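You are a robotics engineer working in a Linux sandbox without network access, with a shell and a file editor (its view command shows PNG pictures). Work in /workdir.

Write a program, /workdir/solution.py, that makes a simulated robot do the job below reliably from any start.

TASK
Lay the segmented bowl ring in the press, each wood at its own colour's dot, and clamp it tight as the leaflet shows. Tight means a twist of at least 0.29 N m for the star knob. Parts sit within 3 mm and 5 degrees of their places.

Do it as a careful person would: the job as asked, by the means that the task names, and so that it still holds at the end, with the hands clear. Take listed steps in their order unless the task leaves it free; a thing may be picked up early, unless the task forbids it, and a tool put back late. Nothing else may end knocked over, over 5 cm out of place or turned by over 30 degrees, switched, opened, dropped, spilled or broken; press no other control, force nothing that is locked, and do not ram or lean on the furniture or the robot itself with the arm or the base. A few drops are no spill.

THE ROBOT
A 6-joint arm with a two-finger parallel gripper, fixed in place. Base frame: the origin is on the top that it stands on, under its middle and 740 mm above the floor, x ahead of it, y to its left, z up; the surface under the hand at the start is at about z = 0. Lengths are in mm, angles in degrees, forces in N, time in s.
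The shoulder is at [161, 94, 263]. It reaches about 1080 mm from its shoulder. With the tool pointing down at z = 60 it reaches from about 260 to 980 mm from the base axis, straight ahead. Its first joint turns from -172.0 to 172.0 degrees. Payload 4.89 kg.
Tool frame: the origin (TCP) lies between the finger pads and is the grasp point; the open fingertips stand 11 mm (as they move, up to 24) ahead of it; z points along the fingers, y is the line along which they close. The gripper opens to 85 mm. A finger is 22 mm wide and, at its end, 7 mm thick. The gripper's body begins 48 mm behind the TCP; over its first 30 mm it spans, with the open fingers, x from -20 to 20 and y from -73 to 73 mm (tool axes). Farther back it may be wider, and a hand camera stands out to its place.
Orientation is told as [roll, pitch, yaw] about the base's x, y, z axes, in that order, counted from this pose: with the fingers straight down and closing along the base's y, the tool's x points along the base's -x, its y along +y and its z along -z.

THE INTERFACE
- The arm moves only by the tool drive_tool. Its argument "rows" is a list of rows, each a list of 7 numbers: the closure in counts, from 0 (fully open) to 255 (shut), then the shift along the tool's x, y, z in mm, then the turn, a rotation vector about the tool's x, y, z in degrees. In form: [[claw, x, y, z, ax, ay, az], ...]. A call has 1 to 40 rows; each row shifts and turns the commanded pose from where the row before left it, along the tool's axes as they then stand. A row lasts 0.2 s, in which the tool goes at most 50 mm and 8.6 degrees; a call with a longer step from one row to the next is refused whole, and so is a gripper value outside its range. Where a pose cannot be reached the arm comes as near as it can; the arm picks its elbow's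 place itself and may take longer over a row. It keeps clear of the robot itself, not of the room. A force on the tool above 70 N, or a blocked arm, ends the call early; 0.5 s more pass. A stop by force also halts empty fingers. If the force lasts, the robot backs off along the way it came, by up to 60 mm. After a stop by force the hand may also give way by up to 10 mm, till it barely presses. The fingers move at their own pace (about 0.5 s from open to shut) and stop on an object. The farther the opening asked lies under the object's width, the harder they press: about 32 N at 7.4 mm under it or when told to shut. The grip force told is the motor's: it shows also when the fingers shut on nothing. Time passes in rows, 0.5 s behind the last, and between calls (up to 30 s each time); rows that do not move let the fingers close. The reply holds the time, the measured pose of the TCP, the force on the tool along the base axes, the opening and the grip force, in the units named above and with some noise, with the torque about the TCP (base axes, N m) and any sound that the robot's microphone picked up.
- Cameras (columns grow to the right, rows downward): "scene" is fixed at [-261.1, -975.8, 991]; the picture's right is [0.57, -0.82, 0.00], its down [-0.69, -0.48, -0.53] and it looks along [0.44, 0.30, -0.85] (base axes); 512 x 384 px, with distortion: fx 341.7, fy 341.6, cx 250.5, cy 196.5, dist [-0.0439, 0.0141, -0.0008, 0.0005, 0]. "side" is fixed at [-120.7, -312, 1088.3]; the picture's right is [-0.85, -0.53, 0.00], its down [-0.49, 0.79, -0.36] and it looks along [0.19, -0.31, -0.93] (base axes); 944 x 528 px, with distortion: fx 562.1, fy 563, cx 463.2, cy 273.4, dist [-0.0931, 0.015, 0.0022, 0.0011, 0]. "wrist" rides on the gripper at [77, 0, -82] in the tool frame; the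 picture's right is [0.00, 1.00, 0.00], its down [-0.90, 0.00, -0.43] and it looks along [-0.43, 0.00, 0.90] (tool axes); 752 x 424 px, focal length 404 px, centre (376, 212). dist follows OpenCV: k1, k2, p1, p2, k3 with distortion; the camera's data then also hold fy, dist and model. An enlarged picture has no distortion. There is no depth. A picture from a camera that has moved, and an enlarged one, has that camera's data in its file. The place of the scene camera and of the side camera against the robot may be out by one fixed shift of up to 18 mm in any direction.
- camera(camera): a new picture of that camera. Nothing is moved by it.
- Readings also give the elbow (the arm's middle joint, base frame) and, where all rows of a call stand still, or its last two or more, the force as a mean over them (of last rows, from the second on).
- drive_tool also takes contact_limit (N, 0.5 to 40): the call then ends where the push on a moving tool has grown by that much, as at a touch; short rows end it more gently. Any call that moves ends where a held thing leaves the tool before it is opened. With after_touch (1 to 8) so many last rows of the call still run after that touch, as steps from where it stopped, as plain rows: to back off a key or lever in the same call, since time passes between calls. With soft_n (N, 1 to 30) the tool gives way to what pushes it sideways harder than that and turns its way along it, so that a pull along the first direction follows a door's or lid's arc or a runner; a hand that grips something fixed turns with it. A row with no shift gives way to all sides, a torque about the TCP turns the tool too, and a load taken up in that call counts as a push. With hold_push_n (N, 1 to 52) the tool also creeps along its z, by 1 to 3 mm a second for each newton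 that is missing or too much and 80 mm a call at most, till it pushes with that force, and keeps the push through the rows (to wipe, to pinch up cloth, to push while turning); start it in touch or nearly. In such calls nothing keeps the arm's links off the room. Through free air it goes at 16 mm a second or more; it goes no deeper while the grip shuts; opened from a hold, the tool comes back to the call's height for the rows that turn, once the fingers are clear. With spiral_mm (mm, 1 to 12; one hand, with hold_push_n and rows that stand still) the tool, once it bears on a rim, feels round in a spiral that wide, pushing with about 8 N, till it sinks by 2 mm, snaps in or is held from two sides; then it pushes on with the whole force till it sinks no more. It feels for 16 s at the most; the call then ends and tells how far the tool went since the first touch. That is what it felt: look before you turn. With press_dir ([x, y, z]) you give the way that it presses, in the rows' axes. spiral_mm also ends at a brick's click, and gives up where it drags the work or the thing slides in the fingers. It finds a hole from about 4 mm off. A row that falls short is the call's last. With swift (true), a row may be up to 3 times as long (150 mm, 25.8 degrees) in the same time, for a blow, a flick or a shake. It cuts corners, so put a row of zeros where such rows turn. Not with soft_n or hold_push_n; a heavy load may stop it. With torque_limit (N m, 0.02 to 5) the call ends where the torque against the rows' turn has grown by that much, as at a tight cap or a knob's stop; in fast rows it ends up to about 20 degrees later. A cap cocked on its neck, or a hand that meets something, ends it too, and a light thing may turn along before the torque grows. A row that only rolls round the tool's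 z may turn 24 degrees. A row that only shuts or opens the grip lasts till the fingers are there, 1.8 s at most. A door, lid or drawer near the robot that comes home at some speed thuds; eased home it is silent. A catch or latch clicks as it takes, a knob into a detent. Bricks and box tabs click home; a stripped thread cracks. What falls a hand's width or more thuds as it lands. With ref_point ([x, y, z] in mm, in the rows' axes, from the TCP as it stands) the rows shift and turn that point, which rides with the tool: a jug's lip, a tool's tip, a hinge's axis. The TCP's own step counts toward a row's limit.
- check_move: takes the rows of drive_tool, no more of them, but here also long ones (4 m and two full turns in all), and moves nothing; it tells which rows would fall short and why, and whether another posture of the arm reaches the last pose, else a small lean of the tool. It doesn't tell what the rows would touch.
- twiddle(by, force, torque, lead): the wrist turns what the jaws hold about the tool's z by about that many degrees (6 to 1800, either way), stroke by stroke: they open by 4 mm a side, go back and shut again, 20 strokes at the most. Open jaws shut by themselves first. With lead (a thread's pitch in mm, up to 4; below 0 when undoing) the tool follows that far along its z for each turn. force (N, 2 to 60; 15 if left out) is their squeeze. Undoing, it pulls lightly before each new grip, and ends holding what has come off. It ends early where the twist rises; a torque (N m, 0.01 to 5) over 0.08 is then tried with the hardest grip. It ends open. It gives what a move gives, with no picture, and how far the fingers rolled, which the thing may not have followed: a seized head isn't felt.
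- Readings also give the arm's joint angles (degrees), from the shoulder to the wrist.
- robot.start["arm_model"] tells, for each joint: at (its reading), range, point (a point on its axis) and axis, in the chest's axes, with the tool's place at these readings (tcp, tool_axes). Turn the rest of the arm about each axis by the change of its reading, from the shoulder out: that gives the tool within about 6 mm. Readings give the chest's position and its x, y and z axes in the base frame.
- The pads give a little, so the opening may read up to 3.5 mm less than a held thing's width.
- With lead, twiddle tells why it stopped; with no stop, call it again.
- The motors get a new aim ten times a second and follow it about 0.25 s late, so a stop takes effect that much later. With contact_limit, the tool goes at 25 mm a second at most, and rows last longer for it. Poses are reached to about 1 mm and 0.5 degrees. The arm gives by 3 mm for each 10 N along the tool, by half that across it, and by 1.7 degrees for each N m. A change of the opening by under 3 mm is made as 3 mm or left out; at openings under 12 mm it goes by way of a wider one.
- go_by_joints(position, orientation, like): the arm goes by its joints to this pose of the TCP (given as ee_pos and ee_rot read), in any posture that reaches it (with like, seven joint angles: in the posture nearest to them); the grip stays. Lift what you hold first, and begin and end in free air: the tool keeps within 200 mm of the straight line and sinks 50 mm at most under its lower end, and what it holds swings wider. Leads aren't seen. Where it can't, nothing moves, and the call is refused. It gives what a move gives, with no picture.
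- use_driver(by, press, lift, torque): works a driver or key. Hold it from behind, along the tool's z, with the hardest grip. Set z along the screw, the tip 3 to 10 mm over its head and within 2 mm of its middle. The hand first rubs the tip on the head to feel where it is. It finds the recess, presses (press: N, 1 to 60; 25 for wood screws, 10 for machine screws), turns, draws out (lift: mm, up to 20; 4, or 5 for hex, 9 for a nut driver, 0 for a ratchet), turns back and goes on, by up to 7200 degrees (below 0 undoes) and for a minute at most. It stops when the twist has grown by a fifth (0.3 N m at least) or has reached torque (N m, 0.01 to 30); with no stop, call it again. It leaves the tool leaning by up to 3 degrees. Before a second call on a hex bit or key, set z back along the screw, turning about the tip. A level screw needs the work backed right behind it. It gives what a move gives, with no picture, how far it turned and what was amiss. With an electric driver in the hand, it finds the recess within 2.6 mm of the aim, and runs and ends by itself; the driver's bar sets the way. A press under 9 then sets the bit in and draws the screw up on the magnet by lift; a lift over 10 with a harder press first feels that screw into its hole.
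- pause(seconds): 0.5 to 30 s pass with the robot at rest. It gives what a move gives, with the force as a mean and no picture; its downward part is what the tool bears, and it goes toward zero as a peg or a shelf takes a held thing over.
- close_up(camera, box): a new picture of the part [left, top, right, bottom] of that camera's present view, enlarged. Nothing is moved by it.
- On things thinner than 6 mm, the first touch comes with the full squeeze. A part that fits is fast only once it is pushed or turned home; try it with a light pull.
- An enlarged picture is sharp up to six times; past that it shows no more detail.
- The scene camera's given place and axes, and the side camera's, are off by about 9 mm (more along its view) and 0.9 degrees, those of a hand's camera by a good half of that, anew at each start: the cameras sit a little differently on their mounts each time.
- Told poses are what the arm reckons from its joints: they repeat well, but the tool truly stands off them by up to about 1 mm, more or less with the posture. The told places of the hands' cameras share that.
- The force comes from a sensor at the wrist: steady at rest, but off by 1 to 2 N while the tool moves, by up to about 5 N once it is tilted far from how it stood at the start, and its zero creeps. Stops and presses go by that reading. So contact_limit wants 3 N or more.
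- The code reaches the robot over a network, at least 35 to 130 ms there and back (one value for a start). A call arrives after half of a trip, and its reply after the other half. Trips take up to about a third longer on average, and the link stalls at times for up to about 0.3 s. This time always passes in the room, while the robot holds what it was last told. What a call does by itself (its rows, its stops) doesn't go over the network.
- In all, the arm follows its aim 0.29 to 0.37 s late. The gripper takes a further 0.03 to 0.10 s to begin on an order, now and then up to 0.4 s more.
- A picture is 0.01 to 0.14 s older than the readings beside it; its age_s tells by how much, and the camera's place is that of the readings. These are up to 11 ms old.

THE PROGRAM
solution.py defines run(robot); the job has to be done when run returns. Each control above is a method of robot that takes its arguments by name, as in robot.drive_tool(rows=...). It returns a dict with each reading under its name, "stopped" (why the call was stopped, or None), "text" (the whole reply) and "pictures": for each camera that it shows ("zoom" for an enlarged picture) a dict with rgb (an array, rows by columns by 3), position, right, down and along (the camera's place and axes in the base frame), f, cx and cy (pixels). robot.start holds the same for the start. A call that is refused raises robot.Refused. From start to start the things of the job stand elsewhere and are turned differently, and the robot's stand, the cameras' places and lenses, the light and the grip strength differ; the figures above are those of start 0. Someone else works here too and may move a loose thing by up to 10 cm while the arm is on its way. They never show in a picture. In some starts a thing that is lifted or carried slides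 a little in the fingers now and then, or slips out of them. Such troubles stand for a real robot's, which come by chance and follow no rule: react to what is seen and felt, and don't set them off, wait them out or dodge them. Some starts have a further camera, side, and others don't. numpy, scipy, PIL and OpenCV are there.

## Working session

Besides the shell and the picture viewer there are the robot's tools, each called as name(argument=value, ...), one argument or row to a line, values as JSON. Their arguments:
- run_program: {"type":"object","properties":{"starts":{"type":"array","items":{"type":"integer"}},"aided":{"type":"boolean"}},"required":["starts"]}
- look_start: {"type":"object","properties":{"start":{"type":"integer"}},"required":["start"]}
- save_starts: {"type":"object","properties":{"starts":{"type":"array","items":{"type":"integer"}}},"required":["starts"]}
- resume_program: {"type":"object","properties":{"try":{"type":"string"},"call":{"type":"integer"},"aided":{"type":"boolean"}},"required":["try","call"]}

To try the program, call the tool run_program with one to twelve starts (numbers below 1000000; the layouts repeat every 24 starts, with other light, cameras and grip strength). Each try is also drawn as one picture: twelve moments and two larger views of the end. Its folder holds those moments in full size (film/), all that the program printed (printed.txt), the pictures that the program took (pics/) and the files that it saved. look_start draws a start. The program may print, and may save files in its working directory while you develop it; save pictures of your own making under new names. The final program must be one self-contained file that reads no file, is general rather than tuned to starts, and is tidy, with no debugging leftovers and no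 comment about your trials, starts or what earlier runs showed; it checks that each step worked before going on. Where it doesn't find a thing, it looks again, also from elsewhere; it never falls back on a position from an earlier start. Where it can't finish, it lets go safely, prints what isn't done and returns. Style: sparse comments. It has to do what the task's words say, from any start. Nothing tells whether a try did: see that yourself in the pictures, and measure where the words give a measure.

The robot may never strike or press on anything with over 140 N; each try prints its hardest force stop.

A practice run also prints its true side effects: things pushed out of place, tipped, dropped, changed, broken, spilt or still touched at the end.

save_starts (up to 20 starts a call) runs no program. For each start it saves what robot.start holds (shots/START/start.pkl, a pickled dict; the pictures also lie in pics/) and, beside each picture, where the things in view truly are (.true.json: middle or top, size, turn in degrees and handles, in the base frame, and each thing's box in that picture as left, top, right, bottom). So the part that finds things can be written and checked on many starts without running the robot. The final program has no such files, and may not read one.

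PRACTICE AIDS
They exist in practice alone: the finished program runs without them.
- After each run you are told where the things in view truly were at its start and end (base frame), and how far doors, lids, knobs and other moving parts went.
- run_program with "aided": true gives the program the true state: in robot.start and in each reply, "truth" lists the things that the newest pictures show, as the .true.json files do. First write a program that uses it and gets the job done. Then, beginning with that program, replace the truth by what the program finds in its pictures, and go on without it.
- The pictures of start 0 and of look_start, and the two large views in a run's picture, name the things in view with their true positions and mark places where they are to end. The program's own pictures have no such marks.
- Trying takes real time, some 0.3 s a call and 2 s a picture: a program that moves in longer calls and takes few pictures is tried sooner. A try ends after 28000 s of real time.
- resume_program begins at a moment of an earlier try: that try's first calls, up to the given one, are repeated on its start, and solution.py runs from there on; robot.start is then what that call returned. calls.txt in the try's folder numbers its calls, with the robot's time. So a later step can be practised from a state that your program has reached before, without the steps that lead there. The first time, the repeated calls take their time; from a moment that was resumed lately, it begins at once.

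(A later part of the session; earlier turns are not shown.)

```bash
cd /workdir; cat src/a_geom.py src/b_arm.py
```

```text
"""Lays a segmented ring in its press and clamps it. Lengths in mm, angles in degrees."""
from contextlib import suppress
from dataclasses import dataclass, replace
from functools import lru_cache
from itertools import islice, product

import cv2
import numpy as np
from scipy.ndimage import map_coordinates, maximum_filter
from scipy.optimize import least_squares
from scipy.spatial.transform import Rotation

UP = np.array([0.0, 0.0, 1.0])
TOOL_DOWN = np.diag([-1.0, 1.0, -1.0])
LENS_AT = np.array([77.0, 0.0, -81.8])
LENS_AXES = np.array([[0, -0.903, -0.4297], [1, 0, 0], [0, -0.4297, 0.903]])
ARM_GIVE, ARM_RADIUS = 0.3, 49.0
SWING_LIMIT = 117.0  # of the first joint; the arm meets the robot's body up to 10 degrees sooner

PLATE_HALF, PLATE_TOP, FENCE_TOP = 120.0, 18.0, 24.0
DOT_CIRCLE, DOT_RADIUS, SLOT_CIRCLE = 108.0, 8.7, 72.75
ROD_RADIUS, ROD_TOP, ROD_PITCH = 5.0, 101.0, 1.5
SEG_DEPTH, SEG_LONG, SEG_SHORT, SEG_HEIGHT = 24.0, 45.1, 32.2, 22.0
LEAFLET_WIDTH, LEAFLET_HEIGHT, LEAFLET_RUN, LEAFLET_DEPTH = 420.0, 265.0, 135.0, 193.0
CLUTTER_HEIGHT = 180.0
STACK = {"disc": 56.0, "collar": 77.0, "knob": 104.0}  # where their middles come to rest on the rod
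KNOB_HOME, TWIST = 94.0, 0.45
HOVER, LIFT, MARGIN, SEATED = 70.0, 36.0, 10.0, 1.4
WORK_SPAN = 450.0  # how far from the press, towards the robot, the job's parts are looked for


class Trouble(Exception):
    """A step that can't be finished."""


class Setback(Exception):
    """A try that failed and can be made again."""


def unit(v):
    return v / np.linalg.norm(v, axis=-1, keepdims=True)


def dot(a, b):
    return np.sum(a * b, axis=-1)


def heading(angle):
    a = np.radians(angle)
    return np.stack([np.cos(a), np.sin(a), np.zeros_like(a)], -1)


def bearing(v):
    return np.degrees(np.arctan2(v[..., 1], v[..., 0]))


def wrap(angle):
    return (angle + 180.0) % 360.0 - 180.0


def turn(rotvec):
    return Rotation.from_rotvec(rotvec, degrees=True).as_matrix()


def turn_between(a, b):
    """Rotation vector, in a's axes, that takes a to b."""
    return Rotation.from_matrix(a.T @ b).as_rotvec(degrees=True)


def at_height(p, z):
    return np.array([p[0], p[1], z], float)


def apart(a, b):
    return float(np.hypot(a[0] - b[0], a[1] - b[1]))


def tool_axes(facing, lean=0.0):
    """The camera's side faces the bearing `facing`; the fingers lean that way by `lean`."""
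    out, a = heading(facing), np.radians(lean)
    x = out * np.cos(a) + UP * np.sin(a)
    z = out * np.sin(a) - UP * np.cos(a)
    return np.stack([x, np.cross(z, x), z], -1)


def backed(pose, distance):
    return pose[0] - distance * pose[1][:, 2], pose[1]


def raised(pose, distance):
    return pose[0] + distance * UP, pose[1]


def finger_reach(opening):
    return float(np.interp(opening, [0, 24, 35, 52, 68, 85], [23.7, 23.8, 23.0, 20.4, 16.5, 11.0]))


class Kinematics:
    """Closed-form model of the arm in the posture that it starts in."""

    def __init__(self, start):
        model = start["arm_model"]
        chest = np.array(start["chest position"], float)
        point, axis = np.array(model["point"]) + chest, np.array(model["axis"])
        side, flat = axis[1], lambda v: np.linalg.norm(v - (v @ axis[1]) * axis[1])
        self.root = point[0]
        self.upper, self.fore = flat(point[3] - point[1]), flat(point[4] - point[3])
        self.offsets = (point[[1, 4, 5]] - point[0]) @ side
        self.knuckle = (point[6] - point[5]) @ axis[5] * np.sign(axis[5] @ np.cross(axis[6], side))
        self.length = (np.array(model["tcp"]) + chest - point[5]) @ axis[6]
        self.roll_limit = model["range"][6][1] - 3.0
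        bend = np.radians([model["range"][3][1] - 7.0, model["range"][3][0] + 10.0])
        self.spans = np.sqrt(self.upper**2 + self.fore**2 + 2 * self.upper * self.fore * np.cos(bend))

    def plane(self, p, z):
        wrist = p - self.length * z - self.root
        radius = np.maximum(np.hypot(wrist[..., 0], wrist[..., 1]), self.offsets[2] + 1)
        out = heading(bearing(wrist) - np.degrees(np.arcsin(self.offsets[2] / radius)))
        side = np.cross(UP, out)
        return wrist, out, side, unit(np.cross(z, side))

    def swing(self, p, R):
        return bearing(self.plane(p, R[..., 2])[1])

    def roll(self, p, R):
        link = self.plane(p, R[..., 2])[3]
        return np.degrees(np.arctan2(dot(R[..., 1], link), -dot(R[..., 0], link)))

    def axes(self, p, z, roll):
        link, a = self.plane(p, z)[3], np.radians(roll)[..., None]
        x = -link * np.cos(a) - np.cross(z, link) * np.sin(a)
        return np.stack([x, np.cross(z, x), z], -1)

    def solve(self, p, R):
        """Whether the poses are in reach, and points along the forearm and the wrist that go with them."""
        wrist, out, side, link = self.plane(p, R[..., 2])
        inner = wrist - self.knuckle * link
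        r, h = dot(inner, out), inner[..., 2]
        span = np.hypot(r, h)
        ok = (span > self.spans[0]) & (span < self.spans[1]) & (r > 135)
        ok &= np.abs(self.roll(p, R)) < self.roll_limit
        cos = (self.upper**2 + span**2 - self.fore**2) / (2 * self.upper * np.maximum(span, 1))
        rise = (np.arctan2(h, r) + np.arccos(np.clip(cos, -1, 1)))[..., None]
        elbow = self.upper * (out * np.cos(rise) + UP * np.sin(rise)) + side * self.offsets[1]
        outer = inner + side * (self.offsets[1] - self.offsets[2])
        chain = [(elbow, outer, 10), (outer, inner, 3), (inner, wrist, 3)]
        points = [a + (b - a) * (k + 1) / count for a, b, count in chain for k in range(count)]
        caps = [outer + 20 * unit(outer - inner), inner - 14 * link, wrist - 20 * R[..., 2]]
        return ok, np.stack(points + caps, -2) + self.root

    def line(self, start, end, step, swing):
        """Poses from start (left out) to end, with the last joint kept within its range."""
        (p0, R0), (p1, R1) = start, end
        roll0, roll1 = self.roll(p0, R0), self.roll(p1, R1)
        count = int(max(np.linalg.norm(p1 - p0) / step, abs(roll1 - roll0) / swing)) + 1
        while True:
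            t = np.linspace(0, 1, count + 1)[:, None]
            p = p0 + t * (p1 - p0)
            R = self.axes(p, unit(R0[:, 2] + t * (R1[:, 2] - R0[:, 2])), roll0 + t[:, 0] * (roll1 - roll0))
            most = np.degrees(np.arccos(np.clip(((R[:-1] * R[1:]).sum(axis=(1, 2)).min() - 1) / 2, -1, 1)))
            if most <= swing or count > 400:
                return p[1:], R[1:]
            count = max(count + 1, int(count * most / swing))

    def stops(self, start, points, goal, delay):
        """Poses at the points between start and goal; the tool turns as it goes, the later the greater the delay."""
        p = np.array([start[0], *points, goal[0]])
        gone = np.cumsum(np.linalg.norm(np.diff(p[:, :2], axis=0), axis=1) + 1e-3)
        t = (gone / gone[-1]) ** delay
        z = unit(start[1][:, 2] + t[:, None] * (goal[1][:, 2] - start[1][:, 2]))
        return list(zip(p[1:], self.axes(p[1:], z, (1 - t) * self.roll(*start) + t * self.roll(*goal))))

    def path(self, stops, step, swing=8.0):
        legs = [self.line(a, b, step, swing) for a, b in zip(stops, stops[1:])]
        return tuple(np.concatenate(part) for part in zip(*legs))


class Arm:
    """Moves the tool to poses in the base frame. `aim` follows the pose that the robot was last told."""

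    def __init__(self, robot):
        self.robot = robot
        self.kin = Kinematics(robot.start)
        self.claw, self.opening = 0, 85.0
        self.mount = np.zeros(6)
        self.read(robot.start)
        self.aim = (self.p, self.R)

    def read(self, reply):
        self.p = np.array(reply["ee_pos"], float)
        self.R = Rotation.from_euler("xyz", reply["ee_rot"], degrees=True).as_matrix() @ TOOL_DOWN
        self.width = reply["grip_width"]
        self.force = np.array(reply.get("mean force", reply["wrist_force"]), float)
        self.torque = np.array(reply["torque"], float)
        return reply

    def rows(self, poses):
        return [[self.claw, *(R0.T @ (p1 - p0)).tolist(), *turn_between(R0, R1).tolist()]
                for (p0, R0), (p1, R1) in zip([self.aim, *poses], poses)]

    def drive(self, poses, **options):
        """Runs through the poses, one a row; returns why it stopped early, if it did."""
        for first in range(0, len(poses), 40):
            batch = poses[first:first + 40]
            stopped = self.read(self.robot.drive_tool(rows=self.rows(batch), **options))["stopped"]
            self.aim = batch[-1]
            off_turn = np.linalg.norm(turn_between(self.aim[1], self.R))
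            if stopped or off_turn > 3 or np.linalg.norm(self.p - self.aim[0]) > 8:
                self.aim = (self.p, self.R if off_turn > 0.7 else self.aim[1])
                return stopped or "fell short"
        return None

    def move(self, *stops, step=40.0):
        """A move through free air, where the measured pose tells what the robot aims at."""
        legs = [list(zip(*self.kin.line(a, b, step, 8.0))) for a, b in zip([self.aim, *stops], stops)]
        stopped = self.drive([pose for leg in legs for pose in leg + leg[-1:]])
        shift, twist = self.p - self.aim[0], turn_between(self.aim[1], self.R)
        self.aim = (self.aim[0] + shift * (1.0 if np.linalg.norm(shift) > 1.2 else 0.4),
                    self.aim[1] @ turn(twist * (1.0 if np.linalg.norm(twist) > 0.6 else 0.3)))
        return stopped

    def settle(self, pose):
        for _ in range(3):
            if np.linalg.norm(self.p - pose[0]) > 0.7 or np.linalg.norm(turn_between(self.R, pose[1])) > 0.5:
                self.move(pose)

    def feel(self, pose, limit=6.0):
        """A slow move that ends at a touch."""
        return self.drive(list(zip(*self.kin.path([self.aim, pose], 4.0))), contact_limit=limit)

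    def wiggle(self, push, width):
        """Presses down and feels round in a spiral."""
        self.drive([self.aim] * 3, hold_push_n=push, spiral_mm=width, press_dir=(self.R.T @ -UP).tolist())
        self.aim = (self.p - ARM_GIVE * max(self.force[2], 0.0) * UP, self.R)

    def reaches(self, stops):
        p, R = self.kin.path([self.aim, *stops], 90.0, 25.0)
        keep = np.unique(np.linspace(0, len(p) - 1, 40).round().astype(int))
        try:
            return "fall short" not in self.robot.check_move(rows=self.rows(list(zip(p[keep], R[keep]))))["text"]
        except self.robot.Refused:
            return False

    def roll_by(self, angle, **options):
        p, R = self.aim
        steps = np.linspace(0, angle, int(abs(angle) / 20) + 2)[1:]
        return self.drive([(p, R @ turn([0, 0, a])) for a in steps], **options)

    def set_opening(self, opening):
        self.opening = opening
        self.claw = int(round(np.interp(opening, [0, 24, 52, 85], [255, 183, 100, 0])))

    def grip(self, opening):
        self.set_opening(opening)
        self.drive([self.aim])
        return self.width

    def look(self):
        picture = self.robot.camera(camera="wrist")["pictures"]["wrist"]
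        told = np.array([picture["right"], picture["down"], picture["along"]], float).T
        view = View(picture, (self.p, Rotation.from_matrix(told @ LENS_AXES.T).as_matrix()), self.width)
        view.mount(self.mount).hide_fingers()
        return view
```

```bash
cd /workdir; cat tmp/t20.py; cat src/dev_rec.py; cat tmp/ed.py; ls runs | tail -20; tail -80 runs/030_start115/log.txt
```

```text
from lib import *
KIND={'map':'maple','wal':'walnut','pad':'padauk','pre':'disc','ste':'collar','sta':'knob'}
L=pickle.load(open('layouts.pkl','rb'))
W=pickle.load(open('worlds.pkl','rb'))
def world(s, jitter=None):
    st=pickle.load(open(f'/workdir/shots/{s}/start.pkl','rb')); kin=Kinematics(st); c,things=L[s]
    c,yaw,lp,lR=W[s]; c=np.array([round(c[0]/50)*50,round((c[1]+40)/50)*50-40,0.]) if not yaw else c
    press=Press.__new__(Press); press.centre=c; press.yaw=yaw; press.woods=['padauk','maple','walnut','maple']*3
    room=Room(kin); room.press=press
    lf=Leaflet.__new__(Leaflet); lf.R=lR; lf.p=lp; lf.ahead=heading(yaw)
    room.leaflet=lf
    for t in things:
        k=KIND.get(t['name'][:3])
        if k and 'leaflet' not in t['name']: room.parts.append(Part(k,np.array(t['centre']),turn(t['yaw']*UP),0.7,2))
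    known=np.concatenate([press.corners(), lf.corners(0)[:2], *(p.outline() for p in room.parts)])
    room.area=cv2.convexHull(known[:,:2].astype(np.float32))
    return room
def dry(room):
    plan=Planner(room); kin=room.kin; p=room.press.centre+300*UP; now=(p,kin.axes(p,-UP,np.array(0.))); out=[]
    def go(goal,sph,laden):
        nonlocal now
        t=time.time(); r=next(room.routes(now,goal,sph,laden),None); t=time.time()-t
        if r is None: out.append('NOROUTE'); 
        elif t>1.5: out.append(f'({t:.0f}s)')
        if r is not None and laden and hold.part.kind in WOODS and max(s[0][2] for s in r)>125: out.append('^')
        now=goal
    for n in range(40):
        kind=next((k for k in SHAPES if plan.goals(k)),None)
        if not kind: break
        if not any(p.kind==kind for p in room.parts): room.placed[plan.goals(kind)[0][0]]=Part(kind,*plan.goals(kind)[0][1]); out.append('-'); continue
        t=time.time(); hold=next(plan.holds(kind,now),None); t=time.time()-t
        if hold is None: out.append('NOHOLD '+kind+str([p.p for p in room.parts if p.kind==kind])); room.parts.remove(next(p for p in room.parts if p.kind==kind)); continue
        if t>1.5: out.append(f'[{t:.0f}s]')
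        go(backed(hold.pose,HOVER),hand_spheres(hold.opening),False); now=raised(hold.pose,LIFT); room.parts.remove(hold.part)
        if hold.direct:
            name,pose=plan.best_goal(hold,plan.goals(kind))[1]
            depth=SEG_HEIGHT if kind in WOODS else ROD_TOP-Part(kind,*pose).bottom()
            go(raised(hold.tool_for(*pose),depth+13),hold.spheres(),True); room.placed[name]=Part(kind,*pose); now=raised(now,25); out.append(kind[0]+("'" if hold.opening-hold.width<10 else ''))
        else:
            pose,part=next(plan.rests(hold,now),(None,None))
            if pose is None: out.append('NOREST'); continue
            go(raised(pose,LIFT+10),hold.spheres(),True); room.parts.append(part.part); now=backed(pose,HOVER)
            out.append(f"{kind[0].upper()}{np.degrees(np.arccos(min(1,-hold.pose[1][2,2]))):.0f}/{hold.width:.0f}")
    return out
if __name__=='__main__':
  for s in map(int,sys.argv[1:]):
    t=time.time(); print(s,' '.join(dry(world(s))),f'{time.time()-t:.0f}s',flush=True)


import pickle as _pk, time as _tm, inspect as _in, traceback as _tb
np.set_printoptions(precision=1, suppress=True, linewidth=200)
_S = dict(n=0, calls=0, t=0.0, truth={}, reply=None, job=None, cpu=_tm.process_time())
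_log = open('log.txt', 'w')
def _say(*a):
    print(f"[{_S['calls']} {_S['t']:.0f}s]", *a, file=_log, flush=True)
_KIND = {'map': 'maple', 'wal': 'walnut', 'pad': 'padauk', 'pre': 'disc', 'ste': 'collar', 'sta': 'knob'}
def _true(part):
    ts = [t for t in _S.get('now') or [] if _KIND.get(t['name'][:3]) == part.kind and 'leaflet' not in t['name']]
    if not ts: return ''
    t = min(ts, key=lambda t: np.linalg.norm(np.array(t['centre']) - part.p))
    return f"true-est {np.array(t['centre']) - part.p} yaw {wrap(t['yaw'] - bearing(part.R[:, 0])):.0f} tilt {t['tilt']}"
def _fmt(x):
    if isinstance(x, Part): return f"{x.kind}{x.p} y{bearing(x.R[:, 0]):.0f} s{x.score:.2f}{'' if x.upright() else ' TILT%.0f' % np.degrees(np.arccos(abs(x.R[2, 2])))}"
    if isinstance(x, Hold): return f"Hold({_fmt(x.part)} tcp{x.pose[0]} lean{np.degrees(np.arccos(min(1, -x.pose[1][2, 2]))):.0f} w{x.width:.0f}/{x.opening:.0f} direct={x.direct})"
    if isinstance(x, tuple) and len(x) == 2 and isinstance(x[0], np.ndarray): return str(x[0])
    if isinstance(x, list): return '[' + '; '.join(_fmt(y) for y in x) + ']'
    if isinstance(x, View): return 'view'
    return str(x)
def _wrap(cls, name, after=None):
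    f = getattr(cls, name)
    def g(self, *a, **k):
        try: r = f(self, *a, **k)
        except (Setback, Trouble) as e:
            _say(name, 'raised', repr(e)); raise
        _say(name, *(map(_fmt, a) if name not in ('notice', 'pick', 'measure_press', 'notice_fallen') else ()), '->', _fmt(r)[:900 if name != 'feel' else 7], after(self, r) if after else '')
        return r
    setattr(cls, name, g)
_look = Arm.look
def _rec_look(self):
    view = _look(self)
    _S['n'] += 1
    tag = '_'.join(f.function for f in _in.stack()[1:6] if f.function not in ('g', 'look'))
    job = _S['job']
    _pk.dump(dict(png=cv2.imencode('.png', view.rgb.astype(np.uint8))[1].tobytes(), f=view.focal[0], c=view.centre, tool=view.tool, opening=view.opening,
                  mount=self.mount, tag=tag, truth=_S.get('now'), time=_S['t'], call=_S['calls'], table=job.table,
                  parts=[vars(p) for p in job.room.parts], placed={k: vars(p) for k, p in job.room.placed.items()}, lost=job.lost, held=job.hold and vars(job.hold.part_at(self.p, self.R))), open(f"v_{_S['n']:03d}.pkl", 'wb'))
    _say('look', _S['n'], tag)
    return view
Arm.look = _rec_look
_refit = Part.refit
def _rec_refit(self, *a, **k):
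    r = _refit(self, *a, **k)
    who = _in.currentframe().f_back.f_code.co_name
    if who == 'check_ring': _say('   ring', self.kind, f'{r.score:.2f}', r.p - self.p)
    if who in ('sight_held',):
        R = _S['job'].arm.R
        _say('   fit', who, f"{r.score:.2f}", 'shift', (r.p - self.p) @ R, 'turn', turn_between(self.R, r.R) @ self.R.T @ R, _true(r))
    return r
Part.refit = _rec_refit
for _n in ('set_down', 'insert', 'search', 'tighten', 'find_press'): _wrap(Job, _n)
_wrap(Job, 'approach', lambda s, r: _true(r.part))
_wrap(Job, 'pick', lambda s, r: f"width {s.arm.width}")
_wrap(Job, 'tamp', lambda s, r: '')
_wrap(Room, 'notice_fallen', lambda s, r: r and _true(r))
_wrap(Job, 'seat', lambda s, r: f"at {s.arm.p}")
_wrap(Job, 'measure_press', lambda s, r: s.room.press and f"{s.room.press.centre} {s.room.press.yaw:.2f} {np.round(s.arm.mount, 2).tolist()} {s.room.press.woods}")
_wrap(Job, 'survey', lambda s, r: f"leaflet {s.room.leaflet.score:.2f} {s.room.leaflet.p} n={len(s.room.parts)} {_fmt(s.room.parts)}")
_wrap(Room, 'notice')
_wrap(Arm, 'wiggle', lambda s, r: f"at {s.p}")
_wrap(Arm, 'feel', lambda s, r: f"at {s.p} F{s.force}")
class _Spy:
    def __init__(self, robot):
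        self._r = robot; self.start = robot.start; self.Refused = robot.Refused
    def __getattr__(self, name):
        def call(**k):
            _S['calls'] += 1
            try: r = getattr(self._r, name)(**k)
            except self.Refused as e:
                _say(name, 'REFUSED', e); raise
            _S['t'] = r.get('time_s', _S['t']); _S['reply'] = r
            if name == 'camera': _S['now'] = r.get('truth')
            if name == 'check_move' and 'fall short' in r['text']: _say('check_move', r['text'][:260].replace('\n', ' '))
            if name == 'drive_tool':
                if r['stopped'] and 'contact_limit' not in k: _say('STOP', r['stopped'][:200], r['ee_pos'], r['grip_width'])
                if r.get('sound') or r.get('sounds'): _say('SOUND', r.get('sound') or r.get('sounds'))
                if _in.stack()[2].function == 'roll_by' and k['rows'][0][0] == 255: _say('  turn', r['ee_pos'], 'F', r['wrist_force'], 'T', r['torque'], r['grip_width'], round(sum(x[6] for x in k['rows'])))
            return r
        return call
_init = Job.__init__
def _rec_init(self, robot):
    _init(self, robot); _S['job'] = self
Job.__init__ = _rec_init
_run = run
def run(robot):
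    try: _run(_Spy(robot))
    except Exception:
        _say(_tb.format_exc()); print(_tb.format_exc()[-600:])
    job = _S['job']
    _pk.dump(dict(press=job.room.press and vars(job.room.press), leaflet=job.room.leaflet and vars(job.room.leaflet), clutter=job.room.clutter, axis=job.room.axis, area=job.room.area,
                  model=robot.start.get('arm_model'), chest=robot.start['chest position']), open('known.pkl', 'wb'))
    print(f"end: tight={job.tight} placed={len(job.room.placed)} t={_S['t']:.0f}s calls={_S['calls']} pics={_S['n']} cpu={_tm.process_time() - _S['cpu']:.0f}")
def sub(f,*pairs):
    s=open('/workdir/src/'+f).read()
    for a,b in zip(pairs[::2],pairs[1::2]):
        assert s.count(a)==1,(f,a,s.count(a))
        s=s.replace(a,b)
    open('/workdir/src/'+f,'w').write(s)
def cut(f,start,end,new):
    s=open('/workdir/src/'+f).read()
    assert s.count(start)==1,(f,start,s.count(start))
    i=s.index(start); j=s.index(end,i+1) if end else len(s)
    open('/workdir/src/'+f,'w').write(s[:i]+new+s[j:])
028_start98
028_start99
029_start106
029_start108
029_start110
029_start111
029_start113
029_start119
030_start108
030_start109
030_start110
030_start111
030_start112
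030_start113
030_start114
030_start115
030_start116
030_start117
030_start118
030_start124
[418 605s] look 65 approach_step_work
[418 605s] notice -> [knob[  50.4 -449.5   12. ] y30 s0.73] 
[418 605s] approach knob -> Hold(knob[  50.4 -449.5   12. ] y30 s0.73 tcp[  52.5 -448.3   28.5] lean12 w50/66 direct=False) true-est [-0.4 -0.5  0. ] yaw -30 tilt 0
[420 610s] feel [  52.5 -448.3   28.5] -> None at [  52.3 -448.3   28.4] F[0.  1.4 0.6]
[422 613s] pick -> None width 50.0
[425 618s] feel [  51.7 -447.8   22.5] 6.0 -> stopped at [  51.4 -448.2   28.1] F[0.  0.8 1.4]
[426 619s] feel [  51.4 -448.2   22.5] 6.0 -> stopped at [  51.4 -448.1   28.1] F[0.2 1.1 1.6]
[428 622s] set_down -> None 
[431 623s] look 66 approach_step_work
[431 623s] notice -> [knob[  49.2 -448.9   12. ] y30 s0.74] 
[431 623s] approach knob -> Hold(knob[  49.2 -448.9   12. ] y30 s0.74 tcp[  51.3 -447.7   28.5] lean12 w50/66 direct=False) true-est [-0.2 -1.1  0. ] yaw -30 tilt 0
[434 629s] feel [  51.3 -447.7   28.5] -> None at [  50.9 -447.8   27.9] F[0.3 1.  0.8]
[436 632s] pick -> None width 50.0
[439 637s] feel [  51.6 -448.    21.9] 6.0 -> stopped at [  51.4 -448.4   27.5] F[0.4 0.7 1.4]
[440 638s] feel [  51.4 -448.4   21.9] 6.0 -> stopped at [  51.4 -448.5   27.4] F[0.4 1.  1.1]
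[442 640s] set_down -> None 
[445 642s] look 67 approach_step_work
[445 642s] notice -> [knob[  49.1 -449.5   12. ] y30 s0.74] 
[445 642s] approach knob -> Hold(knob[  49.1 -449.5   12. ] y30 s0.74 tcp[  51.2 -448.3   28.5] lean12 w50/66 direct=False) true-est [ 0.9 -0.5  0. ] yaw -30 tilt 0
[447 647s] feel [  51.2 -448.3   28.5] -> None at [  51.2 -448.4   28. ] F[0.1 0.9 0.8]
[449 650s] pick -> None width 50.0
[452 655s] feel [  51.9 -447.5   22.1] 6.0 -> stopped at [  51.7 -448.    28.2] F[-0.1  1.1  1.3]
[453 656s] feel [  51.7 -448.    22.1] 6.0 -> stopped at [  51.7 -448.    28.2] F[-0.1  1.1  0.8]
[455 658s] set_down -> None 
[458 660s] look 68 approach_step_work
[458 660s] notice -> [knob[  49.8 -448.8   12. ] y31 s0.73] 
[458 660s] approach knob -> Hold(knob[  49.8 -448.8   12. ] y31 s0.73 tcp[  51.9 -447.6   28.5] lean12 w50/66 direct=False) true-est [ 0.2 -1.2  0. ] yaw -30 tilt 0
[460 665s] feel [  51.9 -447.6   28.5] -> None at [  52.  -447.2   28.5] F[0.1 1.1 0.8]
[462 668s] pick -> None width 50.0
[465 672s] feel [  52.3 -447.4   22.6] 6.0 -> stopped at [  52.1 -447.8   28.5] F[0.3 0.7 1.7]
[466 674s] feel [  52.1 -447.8   22.6] 6.0 -> stopped at [  52.2 -447.7   28.5] F[0.  0.9 1.2]
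[468 676s] set_down -> None 
[471 677s] look 69 approach_step_work
[471 677s] notice -> [knob[  49.8 -448.9   12. ] y30 s0.74] 
[471 677s] approach knob -> Hold(knob[  49.8 -448.9   12. ] y30 s0.74 tcp[  51.9 -447.7   28.5] lean12 w50/66 direct=False) true-est [ 0.2 -1.1  0. ] yaw -30 tilt 0
[475 685s] feel [  51.9 -447.7   28.5] -> None at [  52.2 -447.7   27.9] F[0.3 1.3 0.5]
[477 688s] pick -> None width 50.0
[480 693s] feel [  52.3 -447.5   22.1] 6.0 -> stopped at [  52.9 -447.5   28. ] F[0.2 1.2 1.8]
[481 694s] feel [  52.9 -447.5   22.1] 6.0 -> stopped at [  52.8 -447.7   27.9] F[0.2 1.6 0.9]
[483 696s] set_down -> None 
[486 698s] look 70 approach_step_work
[486 698s] notice -> [knob[  50.1 -449.1   12. ] y30 s0.74] 
[486 698s] approach knob -> Hold(knob[  50.1 -449.1   12. ] y30 s0.74 tcp[  52.2 -447.8   28.5] lean12 w50/66 direct=False) true-est [-0.1 -0.9  0. ] yaw -30 tilt 0
[488 703s] feel [  52.2 -447.8   28.5] -> None at [  52.  -448.    28.2] F[0.2 1.3 0.7]
[490 706s] pick -> None width 50.0
[493 711s] feel [  52.1 -447.8   22.4] 6.0 -> stopped at [  51.9 -448.3   28.2] F[0.4 1.  0.9]
[494 712s] feel [  51.9 -448.3   22.4] 6.0 -> stopped at [  51.9 -448.4   28.2] F[-0.2  0.9  1. ]
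[496 714s] set_down -> None 
[499 716s] look 71 approach_step_work
[499 716s] notice -> [knob[  50.  -449.1   12. ] y30 s0.74] 
[499 716s] approach knob -> Hold(knob[  50.  -449.1   12. ] y30 s0.74 tcp[  52.1 -447.9   28.5] lean12 w50/66 direct=False) true-est [-0.  -0.9  0. ] yaw -31 tilt 0
[501 721s] feel [  52.1 -447.9   28.5] -> None at [  51.9 -448.4   28.1] F[0.  1.3 1. ]
[503 724s] pick -> None width 50.0
[506 729s] feel [  51.3 -448.2   22.3] 6.0 -> stopped at [  50.8 -448.8   28.2] F[0.6 0.8 1.8]
[507 730s] feel [  50.8 -448.8   22.3] 6.0 -> stopped at [  50.8 -448.9   28.2] F[0.3 1.1 1.7]
[509 732s] set_down -> None 
[512 734s] look 72 approach_step_work
[512 734s] notice -> [knob[  48.7 -449.9   12. ] y30 s0.73] 
[512 734s] approach knob -> Hold(knob[  48.7 -449.9   12. ] y30 s0.73 tcp[  50.8 -448.7   28.5] lean12 w50/66 direct=False) true-est [ 0.3 -1.1  0. ] yaw -31 tilt 0
[514 739s] feel [  50.8 -448.7   28.5] -> None at [  51.1 -449.5   28.2] F[0.  1.2 0.7]
[516 742s] pick -> None width 50.0
[519 747s] feel [  51.7 -448.    22.2] 6.0 -> stopped at [  51.9 -448.3   27.5] F[0.4 1.  0. ]
[520 748s] feel [  51.9 -448.3   22.2] 6.0 -> stopped at [  51.9 -448.5   27.4] F[0.8 1.2 1.1]
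[522 750s] set_down -> None 
[525 752s] look 73 approach_step_work
[525 752s] notice -> [knob[  50.  -449.6   12. ] y29 s0.73] 
[525 752s] approach knob -> Hold(knob[  50.  -449.6   12. ] y29 s0.73 tcp[  52.1 -448.4   28.5] lean12 w50/66 direct=False) true-est [-0.  -0.4  0. ] yaw -30 tilt 0
[527 757s] feel [  52.1 -448.4   28.5] -> None at [  52.3 -448.4   28.1] F[0.4 1.1 0.4]
[529 760s] pick -> None width 50.0
[532 765s] feel [  52.1 -447.9   22.2] 6.0 -> stopped at [  51.4 -448.2   27.9] F[0.4 0.9 0.9]
[533 766s] feel [  51.4 -448.2   22.2] 6.0 -> stopped at [  51.4 -448.3   27.9] F[0.3 1.  1.1]
[535 768s] set_down -> None 
[538 770s] look 74 approach_step_work
[538 770s] notice -> [knob[  49.4 -449.3   12. ] y30 s0.73] 
[538 770s] approach knob -> Hold(knob[  49.4 -449.3   12. ] y30 s0.73 tcp[  51.5 -448.1   28.5] lean12 w50/66 direct=False) true-est [-0.4 -0.7  0. ] yaw -30 tilt 0
[540 775s] feel [  51.5 -448.1   28.5] -> None at [  51.2 -448.3   28.2] F[-0.2  0.8  0.6]
[542 778s] pick -> None width 50.0
[545 782s] feel [  51.6 -448.2   22.3] 6.0 -> stopped at [  51.3 -448.5   28.3] F[0.4 1.4 2. ]
[546 784s] feel [  51.3 -448.5   22.3] 6.0 -> stopped at [  51.4 -448.3   28.2] F[0.1 1.3 1.3]
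[548 786s] set_down -> None 
```

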